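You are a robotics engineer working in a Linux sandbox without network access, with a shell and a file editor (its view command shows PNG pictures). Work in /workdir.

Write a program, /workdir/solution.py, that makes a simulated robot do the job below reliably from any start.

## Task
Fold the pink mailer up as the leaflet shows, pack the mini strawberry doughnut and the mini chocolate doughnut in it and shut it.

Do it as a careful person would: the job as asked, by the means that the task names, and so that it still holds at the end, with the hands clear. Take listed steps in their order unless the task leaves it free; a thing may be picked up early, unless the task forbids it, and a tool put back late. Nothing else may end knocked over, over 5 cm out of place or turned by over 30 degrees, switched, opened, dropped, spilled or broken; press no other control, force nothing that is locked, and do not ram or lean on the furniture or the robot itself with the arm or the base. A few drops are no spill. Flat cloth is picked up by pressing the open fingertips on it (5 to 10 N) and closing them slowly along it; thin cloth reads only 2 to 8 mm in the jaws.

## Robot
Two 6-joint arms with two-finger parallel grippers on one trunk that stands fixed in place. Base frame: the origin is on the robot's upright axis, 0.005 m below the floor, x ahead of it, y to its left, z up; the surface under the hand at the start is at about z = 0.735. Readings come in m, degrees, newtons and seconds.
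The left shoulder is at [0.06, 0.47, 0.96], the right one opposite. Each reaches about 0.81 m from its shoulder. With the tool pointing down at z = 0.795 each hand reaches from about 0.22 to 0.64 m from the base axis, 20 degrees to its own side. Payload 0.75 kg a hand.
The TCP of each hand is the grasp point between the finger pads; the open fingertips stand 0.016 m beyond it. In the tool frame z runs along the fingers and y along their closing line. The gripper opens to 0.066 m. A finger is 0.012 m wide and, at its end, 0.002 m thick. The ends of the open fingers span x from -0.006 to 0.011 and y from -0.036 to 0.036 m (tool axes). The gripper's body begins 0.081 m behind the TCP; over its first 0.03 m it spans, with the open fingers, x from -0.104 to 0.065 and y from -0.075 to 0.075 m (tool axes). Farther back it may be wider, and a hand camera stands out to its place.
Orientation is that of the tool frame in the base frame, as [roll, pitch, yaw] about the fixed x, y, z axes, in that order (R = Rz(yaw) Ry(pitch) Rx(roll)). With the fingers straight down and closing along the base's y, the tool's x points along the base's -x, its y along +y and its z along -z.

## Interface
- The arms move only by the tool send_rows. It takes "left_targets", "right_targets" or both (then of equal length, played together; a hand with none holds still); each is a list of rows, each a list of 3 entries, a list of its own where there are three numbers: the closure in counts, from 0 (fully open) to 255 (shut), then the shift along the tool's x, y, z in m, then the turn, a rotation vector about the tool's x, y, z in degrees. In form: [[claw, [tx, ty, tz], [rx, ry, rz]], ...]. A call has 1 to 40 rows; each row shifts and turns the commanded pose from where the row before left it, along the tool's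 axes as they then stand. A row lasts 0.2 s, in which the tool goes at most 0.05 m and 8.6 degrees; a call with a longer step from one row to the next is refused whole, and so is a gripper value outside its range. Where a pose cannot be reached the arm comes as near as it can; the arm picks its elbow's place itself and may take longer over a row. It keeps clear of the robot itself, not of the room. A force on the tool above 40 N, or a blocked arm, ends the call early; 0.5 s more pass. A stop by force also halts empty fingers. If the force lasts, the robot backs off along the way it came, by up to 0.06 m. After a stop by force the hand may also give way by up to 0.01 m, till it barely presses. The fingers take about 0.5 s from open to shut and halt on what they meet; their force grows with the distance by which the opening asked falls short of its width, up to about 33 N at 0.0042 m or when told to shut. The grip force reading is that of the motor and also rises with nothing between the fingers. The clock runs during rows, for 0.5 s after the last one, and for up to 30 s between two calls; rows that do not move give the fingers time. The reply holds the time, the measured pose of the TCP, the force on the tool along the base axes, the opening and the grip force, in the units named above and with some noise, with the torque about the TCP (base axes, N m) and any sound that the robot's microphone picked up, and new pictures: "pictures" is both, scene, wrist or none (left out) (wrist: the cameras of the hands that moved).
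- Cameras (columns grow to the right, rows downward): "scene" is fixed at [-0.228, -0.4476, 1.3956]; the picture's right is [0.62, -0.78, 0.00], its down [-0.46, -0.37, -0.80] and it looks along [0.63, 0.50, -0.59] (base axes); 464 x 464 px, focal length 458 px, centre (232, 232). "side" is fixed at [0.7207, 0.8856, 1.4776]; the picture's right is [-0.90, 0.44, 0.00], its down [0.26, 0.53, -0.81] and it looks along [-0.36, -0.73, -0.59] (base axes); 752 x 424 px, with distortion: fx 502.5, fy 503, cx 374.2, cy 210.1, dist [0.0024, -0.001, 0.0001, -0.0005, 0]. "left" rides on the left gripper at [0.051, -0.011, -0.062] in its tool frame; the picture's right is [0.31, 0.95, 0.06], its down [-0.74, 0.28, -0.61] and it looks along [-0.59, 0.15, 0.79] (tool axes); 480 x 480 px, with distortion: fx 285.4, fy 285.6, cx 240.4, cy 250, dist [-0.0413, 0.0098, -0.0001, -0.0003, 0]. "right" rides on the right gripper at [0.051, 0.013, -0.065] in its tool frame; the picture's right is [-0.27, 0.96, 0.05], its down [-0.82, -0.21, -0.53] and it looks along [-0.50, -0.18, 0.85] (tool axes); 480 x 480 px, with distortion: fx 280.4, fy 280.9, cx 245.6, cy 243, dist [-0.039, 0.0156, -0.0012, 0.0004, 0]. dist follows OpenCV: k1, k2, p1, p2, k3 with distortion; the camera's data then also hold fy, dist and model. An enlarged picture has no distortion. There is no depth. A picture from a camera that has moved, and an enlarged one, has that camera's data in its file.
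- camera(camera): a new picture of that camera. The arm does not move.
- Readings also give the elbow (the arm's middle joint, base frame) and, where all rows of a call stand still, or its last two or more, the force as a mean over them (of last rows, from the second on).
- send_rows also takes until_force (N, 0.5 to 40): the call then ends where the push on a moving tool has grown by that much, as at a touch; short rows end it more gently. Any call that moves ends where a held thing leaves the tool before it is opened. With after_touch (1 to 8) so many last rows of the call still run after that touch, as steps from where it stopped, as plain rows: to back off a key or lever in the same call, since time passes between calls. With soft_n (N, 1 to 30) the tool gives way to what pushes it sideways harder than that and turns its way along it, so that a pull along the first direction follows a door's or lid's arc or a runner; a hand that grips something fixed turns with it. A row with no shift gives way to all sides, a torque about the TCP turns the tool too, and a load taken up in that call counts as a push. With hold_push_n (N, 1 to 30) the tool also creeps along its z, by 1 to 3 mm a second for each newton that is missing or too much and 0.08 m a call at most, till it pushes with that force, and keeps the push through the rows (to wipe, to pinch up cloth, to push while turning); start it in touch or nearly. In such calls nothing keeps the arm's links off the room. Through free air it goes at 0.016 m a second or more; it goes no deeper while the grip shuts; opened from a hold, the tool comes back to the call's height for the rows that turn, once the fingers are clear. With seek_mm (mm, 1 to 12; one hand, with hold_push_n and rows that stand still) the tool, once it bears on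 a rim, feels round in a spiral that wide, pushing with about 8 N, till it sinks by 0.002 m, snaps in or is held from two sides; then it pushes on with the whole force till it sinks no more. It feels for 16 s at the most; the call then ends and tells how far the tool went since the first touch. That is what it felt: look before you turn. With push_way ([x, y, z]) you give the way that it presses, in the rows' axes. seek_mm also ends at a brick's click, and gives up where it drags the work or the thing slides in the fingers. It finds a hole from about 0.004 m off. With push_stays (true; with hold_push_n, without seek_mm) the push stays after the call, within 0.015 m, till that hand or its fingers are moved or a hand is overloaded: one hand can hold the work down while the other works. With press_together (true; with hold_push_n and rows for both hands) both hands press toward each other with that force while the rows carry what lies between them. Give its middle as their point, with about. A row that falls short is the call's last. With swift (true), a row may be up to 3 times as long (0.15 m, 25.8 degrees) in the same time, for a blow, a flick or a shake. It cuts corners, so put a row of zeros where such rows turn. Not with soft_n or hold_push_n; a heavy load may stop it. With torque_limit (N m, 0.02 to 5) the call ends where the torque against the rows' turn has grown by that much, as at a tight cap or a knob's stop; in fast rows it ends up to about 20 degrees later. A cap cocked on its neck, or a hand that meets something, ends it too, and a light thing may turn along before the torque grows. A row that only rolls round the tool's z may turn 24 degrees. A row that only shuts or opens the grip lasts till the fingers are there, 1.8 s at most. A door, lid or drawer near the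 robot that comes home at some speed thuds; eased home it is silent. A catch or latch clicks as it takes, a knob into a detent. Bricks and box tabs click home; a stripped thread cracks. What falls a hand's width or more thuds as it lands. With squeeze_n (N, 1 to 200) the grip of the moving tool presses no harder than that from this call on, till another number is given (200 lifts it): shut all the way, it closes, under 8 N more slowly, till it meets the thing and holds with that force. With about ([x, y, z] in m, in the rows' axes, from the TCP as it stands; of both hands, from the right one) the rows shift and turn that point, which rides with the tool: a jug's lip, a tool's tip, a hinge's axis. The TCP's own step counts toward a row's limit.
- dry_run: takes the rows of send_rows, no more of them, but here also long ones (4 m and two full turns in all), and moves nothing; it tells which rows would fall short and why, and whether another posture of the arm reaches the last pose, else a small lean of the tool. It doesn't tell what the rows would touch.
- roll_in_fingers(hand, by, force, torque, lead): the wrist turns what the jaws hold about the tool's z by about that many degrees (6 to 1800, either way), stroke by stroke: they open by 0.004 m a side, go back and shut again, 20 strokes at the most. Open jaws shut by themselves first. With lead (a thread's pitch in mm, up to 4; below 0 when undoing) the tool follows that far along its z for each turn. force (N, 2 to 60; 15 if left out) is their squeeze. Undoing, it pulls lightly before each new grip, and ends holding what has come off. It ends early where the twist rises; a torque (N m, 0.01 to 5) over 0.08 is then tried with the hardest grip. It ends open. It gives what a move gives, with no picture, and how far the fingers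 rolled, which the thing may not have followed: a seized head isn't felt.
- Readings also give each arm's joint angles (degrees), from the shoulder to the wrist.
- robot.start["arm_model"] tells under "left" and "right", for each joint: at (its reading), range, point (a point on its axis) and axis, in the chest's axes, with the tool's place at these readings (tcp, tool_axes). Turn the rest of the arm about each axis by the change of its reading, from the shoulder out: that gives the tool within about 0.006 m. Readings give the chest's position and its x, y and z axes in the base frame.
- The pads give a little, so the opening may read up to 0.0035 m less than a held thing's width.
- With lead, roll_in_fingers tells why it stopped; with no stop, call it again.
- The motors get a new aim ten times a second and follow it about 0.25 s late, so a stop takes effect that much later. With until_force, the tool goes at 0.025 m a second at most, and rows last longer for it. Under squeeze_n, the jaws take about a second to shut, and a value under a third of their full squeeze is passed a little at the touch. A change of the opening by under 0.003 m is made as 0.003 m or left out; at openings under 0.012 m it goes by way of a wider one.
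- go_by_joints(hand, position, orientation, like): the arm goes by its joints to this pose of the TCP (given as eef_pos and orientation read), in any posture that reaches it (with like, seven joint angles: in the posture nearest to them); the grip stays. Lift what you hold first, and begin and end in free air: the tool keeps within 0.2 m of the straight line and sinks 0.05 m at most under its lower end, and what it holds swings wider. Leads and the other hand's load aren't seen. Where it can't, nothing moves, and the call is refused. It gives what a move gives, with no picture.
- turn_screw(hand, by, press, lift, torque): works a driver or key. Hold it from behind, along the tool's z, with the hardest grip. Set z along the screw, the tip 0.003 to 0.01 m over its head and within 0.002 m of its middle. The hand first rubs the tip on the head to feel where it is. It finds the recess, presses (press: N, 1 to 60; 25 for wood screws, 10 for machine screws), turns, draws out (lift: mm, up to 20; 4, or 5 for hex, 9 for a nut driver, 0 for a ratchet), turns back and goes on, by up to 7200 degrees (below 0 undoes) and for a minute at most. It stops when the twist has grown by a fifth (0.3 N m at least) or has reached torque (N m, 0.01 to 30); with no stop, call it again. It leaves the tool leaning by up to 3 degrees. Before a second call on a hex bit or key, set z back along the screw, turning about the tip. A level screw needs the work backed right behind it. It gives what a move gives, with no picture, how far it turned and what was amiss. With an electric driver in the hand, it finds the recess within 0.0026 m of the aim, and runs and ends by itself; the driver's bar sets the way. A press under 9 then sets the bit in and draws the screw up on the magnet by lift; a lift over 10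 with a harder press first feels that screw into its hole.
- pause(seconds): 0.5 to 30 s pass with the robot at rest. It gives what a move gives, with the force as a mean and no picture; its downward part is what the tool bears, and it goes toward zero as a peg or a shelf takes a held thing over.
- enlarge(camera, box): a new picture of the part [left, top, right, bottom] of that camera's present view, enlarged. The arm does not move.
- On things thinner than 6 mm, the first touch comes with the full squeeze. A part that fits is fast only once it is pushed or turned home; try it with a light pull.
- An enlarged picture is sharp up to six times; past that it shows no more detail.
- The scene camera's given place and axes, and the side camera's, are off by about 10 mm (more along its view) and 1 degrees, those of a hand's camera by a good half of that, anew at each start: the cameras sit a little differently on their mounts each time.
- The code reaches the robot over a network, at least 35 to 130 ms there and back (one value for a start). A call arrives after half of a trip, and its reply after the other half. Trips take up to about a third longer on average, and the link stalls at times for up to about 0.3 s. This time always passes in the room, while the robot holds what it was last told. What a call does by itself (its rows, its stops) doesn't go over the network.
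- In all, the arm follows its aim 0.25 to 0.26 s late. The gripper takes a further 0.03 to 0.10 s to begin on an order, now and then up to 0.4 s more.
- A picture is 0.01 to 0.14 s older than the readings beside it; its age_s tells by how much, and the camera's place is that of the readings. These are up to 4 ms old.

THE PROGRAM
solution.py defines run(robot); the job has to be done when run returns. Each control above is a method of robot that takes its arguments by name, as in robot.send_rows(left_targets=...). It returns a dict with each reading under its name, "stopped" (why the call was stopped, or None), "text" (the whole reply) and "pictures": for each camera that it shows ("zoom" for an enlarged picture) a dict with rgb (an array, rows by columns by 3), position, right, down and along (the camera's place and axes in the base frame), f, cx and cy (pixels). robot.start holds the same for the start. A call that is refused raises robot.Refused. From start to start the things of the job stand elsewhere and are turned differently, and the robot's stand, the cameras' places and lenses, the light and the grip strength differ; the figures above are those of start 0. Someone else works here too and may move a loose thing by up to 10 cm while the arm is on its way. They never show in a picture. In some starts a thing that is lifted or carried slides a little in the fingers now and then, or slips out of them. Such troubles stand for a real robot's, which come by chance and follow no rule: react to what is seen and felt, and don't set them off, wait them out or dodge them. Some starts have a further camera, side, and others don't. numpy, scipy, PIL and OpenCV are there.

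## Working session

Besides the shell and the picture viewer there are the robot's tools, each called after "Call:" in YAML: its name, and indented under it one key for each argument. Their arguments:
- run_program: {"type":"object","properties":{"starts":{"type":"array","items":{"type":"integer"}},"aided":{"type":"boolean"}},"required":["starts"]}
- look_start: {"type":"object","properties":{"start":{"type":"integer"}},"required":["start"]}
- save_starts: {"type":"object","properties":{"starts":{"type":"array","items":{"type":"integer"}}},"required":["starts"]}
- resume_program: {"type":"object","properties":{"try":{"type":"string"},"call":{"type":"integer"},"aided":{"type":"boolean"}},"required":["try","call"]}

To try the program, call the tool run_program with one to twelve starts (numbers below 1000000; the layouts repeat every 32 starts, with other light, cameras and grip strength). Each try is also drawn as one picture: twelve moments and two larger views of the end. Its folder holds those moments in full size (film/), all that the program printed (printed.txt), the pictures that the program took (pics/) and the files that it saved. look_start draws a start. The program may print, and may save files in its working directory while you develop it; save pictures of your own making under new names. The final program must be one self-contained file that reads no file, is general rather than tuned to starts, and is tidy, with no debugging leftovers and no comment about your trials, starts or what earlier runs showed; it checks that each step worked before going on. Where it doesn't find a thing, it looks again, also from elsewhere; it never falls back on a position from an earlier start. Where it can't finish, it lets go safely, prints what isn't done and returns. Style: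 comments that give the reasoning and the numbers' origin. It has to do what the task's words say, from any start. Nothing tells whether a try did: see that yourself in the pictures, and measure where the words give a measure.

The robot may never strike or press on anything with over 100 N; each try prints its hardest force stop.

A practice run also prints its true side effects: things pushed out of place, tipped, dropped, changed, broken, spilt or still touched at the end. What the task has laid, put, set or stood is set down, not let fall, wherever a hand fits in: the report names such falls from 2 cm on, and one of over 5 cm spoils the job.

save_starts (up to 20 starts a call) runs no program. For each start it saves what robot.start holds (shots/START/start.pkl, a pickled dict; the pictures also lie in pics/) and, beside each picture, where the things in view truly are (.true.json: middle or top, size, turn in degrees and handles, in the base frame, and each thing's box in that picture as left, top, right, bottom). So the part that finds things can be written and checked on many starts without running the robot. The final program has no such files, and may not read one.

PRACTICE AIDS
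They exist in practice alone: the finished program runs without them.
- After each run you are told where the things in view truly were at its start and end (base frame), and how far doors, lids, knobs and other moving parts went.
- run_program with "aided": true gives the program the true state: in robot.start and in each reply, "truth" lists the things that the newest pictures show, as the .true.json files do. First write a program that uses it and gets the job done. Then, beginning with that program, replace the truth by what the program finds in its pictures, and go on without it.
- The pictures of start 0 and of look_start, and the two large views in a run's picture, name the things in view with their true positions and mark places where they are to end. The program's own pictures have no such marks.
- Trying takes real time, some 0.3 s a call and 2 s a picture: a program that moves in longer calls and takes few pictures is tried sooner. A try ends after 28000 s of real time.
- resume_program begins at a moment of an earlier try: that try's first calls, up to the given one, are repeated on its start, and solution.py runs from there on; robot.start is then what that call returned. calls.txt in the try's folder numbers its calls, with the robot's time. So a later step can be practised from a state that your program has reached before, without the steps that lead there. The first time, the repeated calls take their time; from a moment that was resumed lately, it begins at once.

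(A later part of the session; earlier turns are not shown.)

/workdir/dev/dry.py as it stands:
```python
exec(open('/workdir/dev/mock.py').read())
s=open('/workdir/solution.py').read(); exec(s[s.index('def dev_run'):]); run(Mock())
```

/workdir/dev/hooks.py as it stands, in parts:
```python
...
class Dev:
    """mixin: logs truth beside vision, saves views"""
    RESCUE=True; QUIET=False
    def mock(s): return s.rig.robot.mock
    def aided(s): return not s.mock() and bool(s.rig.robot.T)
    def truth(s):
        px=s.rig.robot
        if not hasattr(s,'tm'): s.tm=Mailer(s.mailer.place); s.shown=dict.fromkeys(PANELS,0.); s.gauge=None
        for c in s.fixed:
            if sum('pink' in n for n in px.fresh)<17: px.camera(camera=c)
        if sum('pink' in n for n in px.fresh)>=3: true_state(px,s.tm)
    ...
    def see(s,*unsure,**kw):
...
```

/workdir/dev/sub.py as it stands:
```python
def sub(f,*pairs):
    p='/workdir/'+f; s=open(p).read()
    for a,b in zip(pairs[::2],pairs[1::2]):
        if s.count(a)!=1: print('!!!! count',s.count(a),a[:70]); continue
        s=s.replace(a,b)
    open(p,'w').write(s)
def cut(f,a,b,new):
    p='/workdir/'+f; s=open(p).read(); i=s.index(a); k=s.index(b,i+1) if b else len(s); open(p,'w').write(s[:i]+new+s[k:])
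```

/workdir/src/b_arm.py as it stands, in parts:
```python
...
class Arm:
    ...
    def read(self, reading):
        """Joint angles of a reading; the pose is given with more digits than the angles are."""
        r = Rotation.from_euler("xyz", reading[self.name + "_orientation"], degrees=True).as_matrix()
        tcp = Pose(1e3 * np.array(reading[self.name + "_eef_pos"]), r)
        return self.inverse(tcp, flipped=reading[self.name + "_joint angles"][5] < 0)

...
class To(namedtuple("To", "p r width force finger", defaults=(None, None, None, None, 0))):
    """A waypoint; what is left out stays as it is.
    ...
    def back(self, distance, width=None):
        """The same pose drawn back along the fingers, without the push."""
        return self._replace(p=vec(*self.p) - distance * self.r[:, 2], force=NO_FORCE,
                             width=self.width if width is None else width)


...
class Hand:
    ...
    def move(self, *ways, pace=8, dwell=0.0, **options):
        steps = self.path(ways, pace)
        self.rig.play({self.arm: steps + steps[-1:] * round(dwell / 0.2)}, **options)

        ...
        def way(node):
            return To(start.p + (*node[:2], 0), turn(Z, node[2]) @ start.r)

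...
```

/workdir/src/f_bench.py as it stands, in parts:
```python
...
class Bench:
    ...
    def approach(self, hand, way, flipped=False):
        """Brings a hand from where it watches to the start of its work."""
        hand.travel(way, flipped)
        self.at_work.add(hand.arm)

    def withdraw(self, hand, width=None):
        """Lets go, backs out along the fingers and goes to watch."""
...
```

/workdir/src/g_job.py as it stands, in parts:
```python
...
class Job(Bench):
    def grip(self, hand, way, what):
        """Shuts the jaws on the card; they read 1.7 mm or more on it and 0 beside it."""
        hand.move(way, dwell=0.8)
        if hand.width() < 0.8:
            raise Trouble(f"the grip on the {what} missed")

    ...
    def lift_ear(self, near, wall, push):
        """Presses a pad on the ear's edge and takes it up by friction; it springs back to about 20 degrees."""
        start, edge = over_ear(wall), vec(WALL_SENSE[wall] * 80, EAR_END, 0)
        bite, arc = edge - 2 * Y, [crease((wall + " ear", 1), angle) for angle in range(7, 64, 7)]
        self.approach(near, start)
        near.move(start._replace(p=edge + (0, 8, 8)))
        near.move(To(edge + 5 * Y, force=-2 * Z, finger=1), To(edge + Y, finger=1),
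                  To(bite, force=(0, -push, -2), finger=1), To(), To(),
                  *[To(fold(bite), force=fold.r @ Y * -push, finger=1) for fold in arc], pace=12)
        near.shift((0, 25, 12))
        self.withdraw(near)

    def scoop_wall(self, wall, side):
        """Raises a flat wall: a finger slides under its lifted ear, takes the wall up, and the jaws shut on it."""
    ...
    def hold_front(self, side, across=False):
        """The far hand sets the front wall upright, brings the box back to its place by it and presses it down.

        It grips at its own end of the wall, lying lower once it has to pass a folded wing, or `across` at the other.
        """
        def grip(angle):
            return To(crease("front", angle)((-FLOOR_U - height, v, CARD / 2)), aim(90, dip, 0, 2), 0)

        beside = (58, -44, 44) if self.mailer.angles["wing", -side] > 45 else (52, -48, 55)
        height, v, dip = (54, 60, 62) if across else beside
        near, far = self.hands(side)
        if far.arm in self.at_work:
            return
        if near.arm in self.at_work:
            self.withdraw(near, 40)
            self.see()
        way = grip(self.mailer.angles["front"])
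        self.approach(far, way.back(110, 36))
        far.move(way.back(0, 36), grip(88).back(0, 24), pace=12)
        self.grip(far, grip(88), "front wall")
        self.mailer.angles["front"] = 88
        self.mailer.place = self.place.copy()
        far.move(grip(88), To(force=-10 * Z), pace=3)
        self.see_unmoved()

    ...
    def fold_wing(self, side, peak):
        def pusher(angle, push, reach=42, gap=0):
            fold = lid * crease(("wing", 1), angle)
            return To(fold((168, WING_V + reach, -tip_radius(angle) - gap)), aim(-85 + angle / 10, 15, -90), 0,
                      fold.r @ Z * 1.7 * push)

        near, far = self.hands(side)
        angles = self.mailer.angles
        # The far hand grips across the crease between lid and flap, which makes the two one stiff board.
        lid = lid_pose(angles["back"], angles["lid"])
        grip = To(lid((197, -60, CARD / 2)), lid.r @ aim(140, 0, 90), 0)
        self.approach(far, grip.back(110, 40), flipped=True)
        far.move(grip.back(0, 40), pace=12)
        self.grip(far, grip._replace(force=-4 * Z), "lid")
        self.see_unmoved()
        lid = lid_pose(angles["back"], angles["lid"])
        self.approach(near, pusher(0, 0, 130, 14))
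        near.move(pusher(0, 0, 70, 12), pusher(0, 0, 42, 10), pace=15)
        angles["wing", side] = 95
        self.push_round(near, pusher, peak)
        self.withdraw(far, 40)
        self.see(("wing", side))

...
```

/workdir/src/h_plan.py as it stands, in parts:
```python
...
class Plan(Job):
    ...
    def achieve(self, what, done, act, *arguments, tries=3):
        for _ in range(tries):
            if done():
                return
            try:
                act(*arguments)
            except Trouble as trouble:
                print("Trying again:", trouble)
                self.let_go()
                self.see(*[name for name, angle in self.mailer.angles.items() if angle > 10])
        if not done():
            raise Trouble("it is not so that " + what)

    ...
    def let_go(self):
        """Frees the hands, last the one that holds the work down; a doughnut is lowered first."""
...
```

```bash
cd /workdir; ls runs | tail -20
```

```text
059_start25
060_start25
061_start25
062_start25
063_start25
064_start25
065_start25
066_start25
067_start0
067_start10
067_start14
067_start16
067_start2
067_start22
067_start26
067_start28
067_start29
067_start3
067_start5
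067_start9
```

```bash
cd /workdir && python3 - <<'E'
exec(open('dev/sub.py').read())
sub('src/g_job.py','''        self.withdraw(near)
        self.see(("outer", side), ("inner", side))''','''        self.withdraw(near)
        self.withdraw(far, 40)
        self.see(("outer", side), ("inner", side))''',
'''        way = grip(self.mailer.angles["front"])
        self.approach(far, way.back(110, 36))
        far.move(way.back(0, 36), grip(88).back(0, 24), pace=12)
        self.grip(far, grip(88), "front wall")
        self.mailer.angles["front"] = 88
        self.mailer.place = self.place.copy()
        far.move(grip(88), To(force=-10 * Z), pace=3)''','''        way = grip(angles["front"])
        self.approach(far, way.back(110, 36))
        angles["front"] = 90 if max(angles["outer", 1], angles["outer", -1]) > 45 else 88
        upright = grip(angles["front"])
        far.move(way.back(0, 36), upright.back(0, 24), pace=12)
        self.grip(far, upright, "front wall")
        self.mailer.place = self.place.copy()
        far.move(upright, To(force=-10 * Z), pace=3)''',
'''        beside = (58, -44, 44) if self.mailer.angles["wing", -side] > 45 else (52, -48, 55)''',
'''        angles = self.mailer.angles
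        beside = (58, -44, 44) if angles["wing", -side] > 45 else (52, -48, 55)''')
sub('src/h_plan.py','''        self.let_go()
        self.see()
        pushes''','''        pushes''')
sub('dev/hooks.py','RESCUE=True; QUIET','RESCUE=False; QUIET')
E
cat dev/p32; dev/go None; OMP_NUM_THREADS=1 python3 dev/dry.py 2>&1 | tail -30; cat log.txt | tail -30
```

```text
#!/bin/bash
cd /workdir; export OMP_NUM_THREADS=1; python3 dev/plan32.py $(seq 0 15) > /tmp/p1 2>&1 & python3 dev/plan32.py $(seq 16 31) > /tmp/p2 2>&1; wait; cat /tmp/p1 /tmp/p2 | grep -E '!|[A-Z]|^ ' | sed 's/slide\[[^]]*\]/s/g; s/place //; s/side //' | cut -c1-200
dump:95 < find_and_calibrate:98 < get_bearings:61 < exp:8 AttributeError("'Mock' object has no attribute 'n'")cat: log.txt: No such file or directory
```

```bash
cd /workdir && dev/p32; dev/go None
```

```text
1 [360 30] 1 [564 -88]>[600 -90] s [216 -402]>[420 -240] [600 -90]>[360 -320] GAP4:fold_wing
3 [354 -45] -1 [396 -195]>[580 -220] s [330 315]>[330 390] BRINK31
5 [360 -45] -1 s [501 -188]>[580 -180] BRINK33 BRINK34
18 [360 -30] -1 [414 118]>[500 160] s [387 -396]>[440 -400] BRINK20
28 [366 -45] -1 [507 100]>[510 140] [533 -326]>[550 -340] s BRINK34 BRINK34
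29 [360 -30] -1 s BRINK29 [602 64]>[430 180] BRINK27
30 [360 -30] 1 [488 95]>[580 150] s BRINK25
```

Call:
run_program:
  starts: [1,2,5,14,22,29,4,7,11,18,20,31]
  aided: true

```text
start 1: the program ran to its end; ended at 1644 s after 1157 calls; force stops 0; side effects: none; picture: runs/068_start1/film.png
truly, at the start (base frame, m): pink mailer middle [0.27, -0.129, 0.736], turned -123.0 degrees; mini strawberry doughnut middle [0.216, -0.402, 0.749], turned -111.0 degrees; pink mailer inside top [0.274, -0.131, 0.738], turned -123.0 degrees; mini chocolate doughnut middle [0.564, -0.088, 0.749], turned 72.0 degrees; pink mailer right back ear middle [0.279, -0.266, 0.736], turned to 0.0 degrees (shut 90.0, open 0.0); pink mailer right lid wing middle [0.35, -0.308, 0.736], turned to 0.0 degrees (shut 90.0, open 0.0); pink mailer right inner wall middle [0.159, -0.302, 0.736], turned to -0.0 degrees (shut 90.0, open 0.0); pink mailer right wall top middle [0.18, -0.27, 0.736], turned to -0.0 degrees (shut 90.0, open 0.0); pink mailer right outer wall middle [0.201, -0.238, 0.736], turned to -0.0 degrees (shut 90.0, open 0.0); pink mailer back wall middle [0.34, -0.174, 0.736], turned to -0.0 degrees (shut 90.0, open 0.0); pink mailer lid middle [0.409, -0.218, 0.736], turned to -0.0 degrees (shut 90.0, open 0.0); leaflet middle [0.557, -0.368, 0.867], turned -122.0 degrees; pink mailer tuck flap middle [0.474, -0.259, 0.736], turned to -0.0 degrees (shut 90.0, open 0.0); pink mailer front wall middle [0.201, -0.084, 0.736], turned to -0.0 degrees (shut 90.0, open 0.0); pink mailer left lid wing middle [0.466, -0.126, 0.736], turned to 0.0 degrees (shut 90.0, open 0.0); pink mailer left back ear middle [0.399, -0.079, 0.736], turned to 0.0 degrees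 (shut 90.0, open 0.0)
truly, at the end (base frame, m): pink mailer middle [0.289, 0.001, 0.736], turned -99.0 degrees; mini strawberry doughnut middle [0.216, -0.402, 0.749], turned -111.0 degrees; pink mailer inside top [0.292, 0.0, 0.738], turned -99.0 degrees; mini chocolate doughnut middle [0.59, -0.079, 0.749], turned 8.0 degrees; pink mailer right inner wall middle [0.257, -0.202, 0.736], turned to -0.0 degrees (shut 90.0, open 0.0); pink mailer left inner wall middle [0.32, 0.204, 0.736], turned to 0.0 degrees (shut 90.0, open 0.0); pink mailer right wall top middle [0.263, -0.165, 0.736], turned to 0.1 degrees (shut 90.0, open 0.0); pink mailer left wall top middle [0.314, 0.167, 0.736], turned to -0.0 degrees (shut 90.0, open 0.0); pink mailer right outer wall middle [0.269, -0.126, 0.736], turned to -0.0 degrees (shut 90.0, open 0.0); pink mailer left outer wall middle [0.308, 0.129, 0.736], turned to 0.0 degrees (shut 90.0, open 0.0); pink mailer left front ear middle [0.225, 0.123, 0.736], turned to 0.0 degrees (shut 90.0, open 0.0); pink mailer right back ear middle [0.352, -0.121, 0.736], turned to 0.0 degrees (shut 90.0, open 0.0); pink mailer right front ear middle [0.191, -0.096, 0.736], turned to 0.0 degrees (shut 90.0, open 0.0); pink mailer left back ear middle [0.386, 0.098, 0.736], turned to 0.0 degrees (shut 90.0, open 0.0); pink mailer right lid wing middle [0.434, -0.13, 0.736], turned to 0.0 degrees (shut 90.0, open 0.0); pink mailer front wall middle [0.207, 0.014, 0.736], turned to 0.0 degrees (shut 90.0, open 0.0)
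truly, parts that move: pink mailer right back ear turns from 90 (shut) to 0 (open) degrees: 0 at the start, 0 to 0 on the way, 0 at the end; pink mailer right lid wing turns from 90 (shut) to 0 (open) degrees: 0 at the start, 0 to 0 on the way, 0 at the end; pink mailer right inner wall turns from 90 (shut) to 0 (open) degrees: -0 at the start, -0 to -0 on the way, -0 at the end; pink mailer right wall top turns from 90 (shut) to 0 (open) degrees: -0 at the start, -0 to 0.1 on the way, 0.1 at the end; pink mailer right outer wall turns from 90 (shut) to 0 (open) degrees: -0 at the start, -0 to -0 on the way, -0 at the end; pink mailer back wall turns from 90 (shut) to 0 (open) degrees: -0 at the start, -0 to -0 on the way, 0 at the end; pink mailer lid turns from 90 (shut) to 0 (open) degrees: -0 at the start, -0 to -0 on the way, 0 at the end; pink mailer tuck flap turns from 90 (shut) to 0 (open) degrees: -0 at the start, -0 to -0 on the way, -0 at the end

start 2: the program ran to its end; ended at 2381 s after 1533 calls; force stops 0; side effects: none; picture: runs/068_start2/film.png
truly, at the start (base frame, m): pink mailer middle [0.271, -0.044, 0.724], turned -91.0 degrees; mini strawberry doughnut middle [0.351, -0.298, 0.736], turned 116.0 degrees; pink mailer inside top [0.275, -0.044, 0.725], turned -91.0 degrees; mini chocolate doughnut middle [0.452, 0.161, 0.736], turned 64.0 degrees; pink mailer left lid wing middle [0.437, 0.06, 0.724], turned to 0.0 degrees (shut 90.0, open 0.0); pink mailer left back ear middle [0.355, 0.065, 0.724], turned to 0.0 degrees (shut 90.0, open 0.0); pink mailer right back ear middle [0.35, -0.157, 0.724], turned to 0.0 degrees (shut 90.0, open 0.0); pink mailer left wall top middle [0.275, 0.124, 0.724], turned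 to -0.0 degrees (shut 90.0, open 0.0); pink mailer left outer wall middle [0.274, 0.085, 0.724], turned to -0.0 degrees (shut 90.0, open 0.0); pink mailer left inner wall middle [0.276, 0.162, 0.724], turned to -0.0 degrees (shut 90.0, open 0.0); pink mailer right lid wing middle [0.431, -0.156, 0.724], turned to 0.0 degrees (shut 90.0, open 0.0); pink mailer right wall top middle [0.267, -0.212, 0.724], turned to -0.0 degrees (shut 90.0, open 0.0); pink mailer right outer wall middle [0.268, -0.173, 0.724], turned to -0.0 degrees (shut 90.0, open 0.0); pink mailer right inner wall middle [0.266, -0.25, 0.724], turned to -0.0 degrees (shut 90.0, open 0.0); pink mailer lid middle [0.435, -0.048, 0.724], turned to -0.0 degrees (shut 90.0, open 0.0); pink mailer back wall middle [0.354, -0.046, 0.724], turned to -0.0 degrees (shut 90.0, open 0.0)
truly, at the end (base frame, m): pink mailer middle [0.372, 0.043, 0.724], turned -90.0 degrees; mini strawberry doughnut middle [0.357, -0.388, 0.736], turned 116.0 degrees; pink mailer inside top [0.376, 0.043, 0.725], turned -90.0 degrees; mini chocolate doughnut middle [0.367, 0.099, 0.739], turned 88.0 degrees; pink mailer left lid wing middle [0.42, 0.151, 0.839], turned to 0.0 degrees (shut 90.0, open 0.0); pink mailer right lid wing middle [0.422, -0.064, 0.839], turned to -1.4 degrees (shut 90.0, open 0.0); pink mailer left wall top middle [0.372, 0.133, 0.794], turned to 94.7 degrees (shut 90.0, open 0.0); pink mailer right wall top middle [0.373, -0.047, 0.794], turned to 94.8 degrees (shut 90.0, open 0.0); pink mailer tuck flap middle [0.421, 0.043, 0.918], turned to -0.0 degrees (shut 90.0, open 0.0); pink mailer left outer wall middle [0.372, 0.137, 0.759], turned to 89.6 degrees (shut 90.0, open 0.0); pink mailer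 right outer wall middle [0.373, -0.05, 0.759], turned to 89.6 degrees (shut 90.0, open 0.0); pink mailer left inner wall middle [0.372, 0.129, 0.759], turned to 84.7 degrees (shut 90.0, open 0.0); pink mailer left front ear middle [0.345, 0.133, 0.757], turned to 89.4 degrees (shut 90.0, open 0.0); pink mailer right inner wall middle [0.373, -0.043, 0.759], turned to 84.6 degrees (shut 90.0, open 0.0); pink mailer right front ear middle [0.346, -0.047, 0.757], turned to 89.4 degrees (shut 90.0, open 0.0); pink mailer left back ear middle [0.399, 0.133, 0.758], turned to 89.4 degrees (shut 90.0, open 0.0)
truly, parts that move: pink mailer left lid wing turns from 90 (shut) to 0 (open) degrees: 0 at the start, -1.8 to 5.7 on the way, 0 at the end; pink mailer left back ear turns from 90 (shut) to 0 (open) degrees: 0 at the start, -2.1 to 151.6 on the way, 89.4 at the end; pink mailer right back ear turns from 90 (shut) to 0 (open) degrees: 0 at the start, -2.4 to 154.7 on the way, 89.4 at the end; pink mailer left wall top turns from 90 (shut) to 0 (open) degrees: -0 at the start, -0 to 99.4 on the way, 94.7 at the end; pink mailer left outer wall turns from 90 (shut) to 0 (open) degrees: -0 at the start, -0 to 90.5 on the way, 89.6 at the end; pink mailer left inner wall turns from 90 (shut) to 0 (open) degrees: -0 at the start, -0 to 100.1 on the way, 84.7 at the end; pink mailer right lid wing turns from 90 (shut) to 0 (open) degrees: 0 at the start, -2.2 to 0 on the way, -1.4 at the end; pink mailer right wall top turns from 90 (shut) to 0 (open) degrees: -0 at the start, -0.1 to 98.8 on the way, 94.8 at the end

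start 5: the program ran to its end; ended at 1425 s after 803 calls; force stops 0; side effects: none; picture: runs/068_start5/film.png
truly, at the start (base frame, m): pink mailer middle [0.275, 0.015, 0.729], turned -55.0 degrees; mini strawberry doughnut middle [0.501, -0.188, 0.741], turned -165.0 degrees; pink mailer inside top [0.279, 0.017, 0.73], turned -55.0 degrees; mini chocolate doughnut middle [0.234, 0.379, 0.741], turned -82.0 degrees; leaflet middle [0.612, 0.282, 0.86], turned -53.0 degrees; pink mailer tuck flap middle [0.473, 0.154, 0.729], turned to -0.0 degrees (shut 90.0, open 0.0); pink mailer left lid wing middle [0.347, 0.197, 0.729], turned to 0.0 degrees (shut 90.0, open 0.0); pink mailer lid middle [0.41, 0.11, 0.729], turned to -0.0 degrees (shut 90.0, open 0.0); pink mailer left back ear middle [0.278, 0.153, 0.729], turned to 0.0 degrees (shut 90.0, open 0.0); pink mailer back wall middle [0.343, 0.063, 0.729], turned to -0.0 degrees (shut 90.0, open 0.0); pink mailer right lid wing middle [0.471, 0.021, 0.729], turned to 0.0 degrees (shut 90.0, open 0.0); pink mailer right outer wall middle [0.349, -0.09, 0.729], turned to -0.0 degrees (shut 90.0, open 0.0); pink mailer right wall top middle [0.372, -0.122, 0.729], turned to -0.0 degrees (shut 90.0, open 0.0); pink mailer right front ear middle [0.272, -0.122, 0.729], turned to -0.0 degrees (shut 90.0, open 0.0); pink mailer right inner wall middle [0.393, -0.153, 0.729], turned to -0.0 degrees (shut 90.0, open 0.0); pink mailer right back ear middle [0.406, -0.029, 0.729], turned to 0.0 degrees (shut 90.0, open 0.0)
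truly, at the end (base frame, m): pink mailer middle [0.372, -0.045, 0.729], turned -91.0 degrees; pink mailer right wall top middle [0.37, -0.135, 0.799], turned to 94.7 degrees (shut 90.0, open 0.0); pink mailer left wall top middle [0.374, 0.045, 0.8], turned to 87.9 degrees (shut 90.0, open 0.0); pink mailer right outer wall middle [0.37, -0.138, 0.764], turned to 89.6 degrees (shut 90.0, open 0.0); pink mailer left outer wall middle [0.374, 0.049, 0.764], turned to 89.6 degrees (shut 90.0, open 0.0); pink mailer right lid wing middle [0.373, -0.123, 0.772], turned to 97.9 degrees (shut 90.0, open 0.0); pink mailer left lid wing middle [0.376, 0.035, 0.772], turned to 95.6 degrees (shut 90.0, open 0.0); pink mailer left inner wall middle [0.374, 0.042, 0.765], turned to 91.5 degrees (shut 90.0, open 0.0); pink mailer right inner wall middle [0.37, -0.131, 0.764], turned to 84.7 degrees (shut 90.0, open 0.0); pink mailer lid middle [0.372, -0.045, 0.798], turned to 91.5 degrees (shut 90.0, open 0.0); pink mailer front wall middle [0.324, -0.044, 0.764], turned to 89.3 degrees (shut 90.0, open 0.0); pink mailer tuck flap middle [0.327, -0.044, 0.763], turned to 88.1 degrees (shut 90.0, open 0.0); pink mailer back wall middle [0.419, -0.046, 0.764], turned to 91.1 degrees (shut 90.0, open 0.0); leaflet middle [0.612, 0.282, 0.86], turned -53.0 degrees
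truly, parts that move: pink mailer tuck flap turns from 90 (shut) to 0 (open) degrees: -0 at the start, -0 to 114.5 on the way, 88.1 at the end; pink mailer left lid wing turns from 90 (shut) to 0 (open) degrees: 0 at the start, -3.7 to 167.3 on the way, 95.6 at the end; pink mailer lid turns from 90 (shut) to 0 (open) degrees: -0 at the start, -2.7 to 91.5 on the way, 91.5 at the end; pink mailer left back ear turns from 90 (shut) to 0 (open) degrees: 0 at the start, -1.9 to 151.3 on the way, 89.4 at the end; pink mailer back wall turns from 90 (shut) to 0 (open) degrees: -0 at the start, -0 to 135.9 on the way, 91.1 at the end; pink mailer right lid wing turns from 90 (shut) to 0 (open) degrees: 0 at the start, -0.5 to 166.8 on the way, 97.9 at the end; pink mailer right outer wall turns from 90 (shut) to 0 (open) degrees: -0 at the start, -0 to 90.5 on the way, 89.6 at the end; pink mailer right wall top turns from 90 (shut) to 0 (open) degrees: -0 at the start, -0 to 99.1 on the way, 94.7 at the end

start 14: the program ran to its end; ended at 1780 s after 1024 calls; force stops 0; side effects: none; picture: runs/068_start14/film.png
truly, at the start (base frame, m): pink mailer middle [0.274, -0.198, 0.73], turned -95.0 degrees; mini strawberry doughnut middle [0.462, -0.446, 0.743], turned 130.0 degrees; pink mailer inside top [0.278, -0.199, 0.731], turned -95.0 degrees; mini chocolate doughnut middle [0.479, 0.036, 0.743], turned 135.0 degrees; pink mailer right wall top middle [0.26, -0.366, 0.73], turned to -0.0 degrees (shut 90.0, open 0.0); pink mailer right inner wall middle [0.257, -0.403, 0.73], turned to -0.0 degrees (shut 90.0, open 0.0); pink mailer right outer wall middle [0.263, -0.327, 0.73], turned to -0.0 degrees (shut 90.0, open 0.0); pink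 mailer right front ear middle [0.184, -0.302, 0.73], turned to -0.0 degrees (shut 90.0, open 0.0); pink mailer right back ear middle [0.346, -0.316, 0.73], turned to 0.0 degrees (shut 90.0, open 0.0); pink mailer right lid wing middle [0.428, -0.32, 0.73], turned to 0.0 degrees (shut 90.0, open 0.0); pink mailer front wall middle [0.192, -0.191, 0.73], turned to -0.0 degrees (shut 90.0, open 0.0); pink mailer back wall middle [0.357, -0.205, 0.73], turned to -0.0 degrees (shut 90.0, open 0.0); pink mailer lid middle [0.438, -0.212, 0.73], turned to -0.0 degrees (shut 90.0, open 0.0); pink mailer left front ear middle [0.202, -0.081, 0.73], turned to -0.0 degrees (shut 90.0, open 0.0); pink mailer tuck flap middle [0.515, -0.219, 0.73], turned to -0.0 degrees (shut 90.0, open 0.0); pink mailer left back ear middle [0.364, -0.095, 0.73], turned to 0.0 degrees (shut 90.0, open 0.0)
truly, at the end (base frame, m): pink mailer middle [0.36, -0.032, 0.73], turned -88.0 degrees; pink mailer left wall top middle [0.357, 0.058, 0.801], turned to 94.7 degrees (shut 90.0, open 0.0); pink mailer right wall top middle [0.362, -0.122, 0.801], turned to 91.0 degrees (shut 90.0, open 0.0); pink mailer left outer wall middle [0.357, 0.062, 0.766], turned to 89.6 degrees (shut 90.0, open 0.0); pink mailer left lid wing middle [0.36, 0.048, 0.773], turned to 95.6 degrees (shut 90.0, open 0.0); pink mailer right outer wall middle [0.362, -0.125, 0.766], turned to 89.6 degrees (shut 90.0, open 0.0); pink mailer left inner wall middle [0.357, 0.055, 0.766], turned to 84.7 degrees (shut 90.0, open 0.0); pink mailer right lid wing middle [0.365, -0.11, 0.773], turned to 97.3 degrees (shut 90.0, open 0.0); pink mailer right inner wall middle [0.362, -0.118, 0.766], turned to 88.5 degrees (shut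 90.0, open 0.0); pink mailer lid middle [0.36, -0.032, 0.799], turned to 91.5 degrees (shut 90.0, open 0.0); pink mailer tuck flap middle [0.315, -0.033, 0.765], turned to 88.1 degrees (shut 90.0, open 0.0); pink mailer front wall middle [0.312, -0.033, 0.765], turned to 89.3 degrees (shut 90.0, open 0.0); pink mailer back wall middle [0.407, -0.031, 0.765], turned to 91.1 degrees (shut 90.0, open 0.0); leaflet middle [0.665, -0.217, 0.861], turned -101.0 degrees
truly, parts that move: pink mailer right wall top turns from 90 (shut) to 0 (open) degrees: -0 at the start, -0.1 to 99.3 on the way, 91 at the end; pink mailer right inner wall turns from 90 (shut) to 0 (open) degrees: -0 at the start, -0 to 100.2 on the way, 88.5 at the end; pink mailer right outer wall turns from 90 (shut) to 0 (open) degrees: -0 at the start, -0 to 90.5 on the way, 89.6 at the end; pink mailer right front ear turns from 90 (shut) to 0 (open) degrees: -0 at the start, -1.8 to 164.6 on the way, 89.4 at the end; pink mailer right back ear turns from 90 (shut) to 0 (open) degrees: 0 at the start, -1.8 to 155.6 on the way, 89.4 at the end; pink mailer right lid wing turns from 90 (shut) to 0 (open) degrees: 0 at the start, -3.1 to 165.9 on the way, 97.3 at the end; pink mailer front wall turns from 90 (shut) to 0 (open) degrees: -0 at the start, -0 to 135.9 on the way, 89.3 at the end; pink mailer back wall turns from 90 (shut) to 0 (open) degrees: -0 at the start, -0 to 135.8 on the way, 91.1 at the end

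start 22: the program ran to its end; ended at 1578 s after 889 calls; force stops 0; side effects: none; picture: runs/068_start22/film.png
truly, at the start (base frame, m): pink mailer middle [0.275, -0.093, 0.723], turned -107.0 degrees; mini strawberry doughnut middle [0.418, 0.084, 0.736], turned -17.0 degrees; pink mailer inside top [0.279, -0.094, 0.724], turned -107.0 degrees; mini chocolate doughnut middle [0.313, -0.335, 0.736], turned 128.0 degrees; pink mailer left back ear middle [0.385, -0.011, 0.723], turned to 0.0 degrees (shut 90.0, open 0.0); pink mailer left wall top middle [0.323, 0.068, 0.723], turned to -0.0 degrees (shut 90.0, open 0.0); pink mailer left inner wall middle [0.334, 0.104, 0.723], turned to -0.0 degrees (shut 90.0, open 0.0); pink mailer left outer wall middle [0.312, 0.03, 0.723], turned to -0.0 degrees (shut 90.0, open 0.0); pink mailer left lid wing middle [0.462, -0.037, 0.723], turned to 0.0 degrees (shut 90.0, open 0.0); pink mailer left front ear middle [0.229, 0.036, 0.723], turned to -0.0 degrees (shut 90.0, open 0.0); pink mailer back wall middle [0.355, -0.117, 0.723], turned to -0.0 degrees (shut 90.0, open 0.0); pink mailer lid middle [0.433, -0.141, 0.723], turned to -0.0 degrees (shut 90.0, open 0.0); pink mailer right lid wing middle [0.4, -0.244, 0.723], turned to 0.0 degrees (shut 90.0, open 0.0); pink mailer tuck flap middle [0.507, -0.163, 0.723], turned to -0.0 degrees (shut 90.0, open 0.0); pink mailer front wall middle [0.196, -0.069, 0.723], turned to -0.0 degrees (shut 90.0, open 0.0); leaflet middle [0.645, -0.153, 0.854], turned -102.0 degrees
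truly, at the end (base frame, m): pink mailer middle [0.366, -0.014, 0.723], turned -88.0 degrees; pink mailer left wall top middle [0.363, 0.077, 0.793], turned to 94.7 degrees (shut 90.0, open 0.0); pink mailer right wall top middle [0.369, -0.104, 0.794], turned to 89.3 degrees (shut 90.0, open 0.0); pink mailer left outer wall middle [0.363, 0.08, 0.758], turned to 89.6 degrees (shut 90.0, open 0.0); pink mailer left lid wing middle [0.366, 0.068, 0.766], turned to 91.4 degrees (shut 90.0, open 0.0); pink mailer right outer wall middle [0.369, -0.107, 0.758], turned to 89.6 degrees (shut 90.0, open 0.0); pink mailer left inner wall middle [0.363, 0.073, 0.759], turned to 84.7 degrees (shut 90.0, open 0.0); pink mailer right lid wing middle [0.371, -0.091, 0.766], turned to 101.2 degrees (shut 90.0, open 0.0); pink mailer right inner wall middle [0.368, -0.1, 0.759], turned to 90.1 degrees (shut 90.0, open 0.0); pink mailer lid middle [0.366, -0.014, 0.792], turned to 91.5 degrees (shut 90.0, open 0.0); pink mailer tuck flap middle [0.321, -0.015, 0.758], turned to 88.1 degrees (shut 90.0, open 0.0); pink mailer front wall middle [0.318, -0.015, 0.758], turned to 89.3 degrees (shut 90.0, open 0.0); pink mailer back wall middle [0.413, -0.012, 0.758], turned to 91.1 degrees (shut 90.0, open 0.0); leaflet middle [0.645, -0.153, 0.854], turned -102.0 degrees
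truly, parts that move: pink mailer left back ear turns from 90 (shut) to 0 (open) degrees: 0 at the start, -2.6 to 153.8 on the way, 89.4 at the end; pink mailer left wall top turns from 90 (shut) to 0 (open) degrees: -0 at the start, -0 to 98.9 on the way, 94.7 at the end; pink mailer left inner wall turns from 90 (shut) to 0 (open) degrees: -0 at the start, -0 to 100.2 on the way, 84.7 at the end; pink mailer left outer wall turns from 90 (shut) to 0 (open) degrees: -0 at the start, -0 to 90.4 on the way, 89.6 at the end; pink mailer left lid wing turns from 90 (shut) to 0 (open) degrees: 0 at the start, -0.9 to 166.1 on the way, 91.4 at the end; pink mailer left front ear turns from 90 (shut) to 0 (open) degrees: -0 at the start, -0.9 to 159.6 on the way, 89.4 at the end; pink mailer back wall turns from 90 (shut) to 0 (open) degrees: -0 at the start, -0 to 136.2 on the way, 91.1 at the end; pink mailer lid turns from 90 (shut) to 0 (open) degrees: -0 at the start, -2 to 91.5 on the way, 91.5 at the end

start 29: the program ran to its end; ended at 1508 s after 818 calls; force stops 0; side effects: none; picture: runs/068_start29/film.png
truly, at the start (base frame, m): pink mailer middle [0.302, -0.149, 0.735], turned -95.0 degrees; mini strawberry doughnut middle [0.516, -0.454, 0.748], turned 20.0 degrees; pink mailer inside top [0.306, -0.149, 0.737], turned -95.0 degrees; mini chocolate doughnut middle [0.602, 0.064, 0.748], turned -88.0 degrees; pink mailer left wall top middle [0.316, 0.019, 0.735], turned to -0.0 degrees (shut 90.0, open 0.0); pink mailer left outer wall middle [0.313, -0.02, 0.735], turned to -0.0 degrees (shut 90.0, open 0.0); pink mailer left inner wall middle [0.319, 0.056, 0.735], turned to -0.0 degrees (shut 90.0, open 0.0); pink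 mailer left back ear middle [0.392, -0.045, 0.735], turned to 0.0 degrees (shut 90.0, open 0.0); pink mailer right back ear middle [0.375, -0.266, 0.735], turned to 0.0 degrees (shut 90.0, open 0.0); pink mailer left front ear middle [0.23, -0.032, 0.735], turned to -0.0 degrees (shut 90.0, open 0.0); pink mailer left lid wing middle [0.474, -0.054, 0.735], turned to 0.0 degrees (shut 90.0, open 0.0); pink mailer right lid wing middle [0.456, -0.269, 0.735], turned to 0.0 degrees (shut 90.0, open 0.0); pink mailer right inner wall middle [0.286, -0.354, 0.735], turned to -0.0 degrees (shut 90.0, open 0.0); pink mailer right wall top middle [0.289, -0.316, 0.735], turned to -0.0 degrees (shut 90.0, open 0.0); pink mailer right outer wall middle [0.292, -0.277, 0.735], turned to -0.0 degrees (shut 90.0, open 0.0); pink mailer back wall middle [0.385, -0.155, 0.735], turned to -0.0 degrees (shut 90.0, open 0.0)
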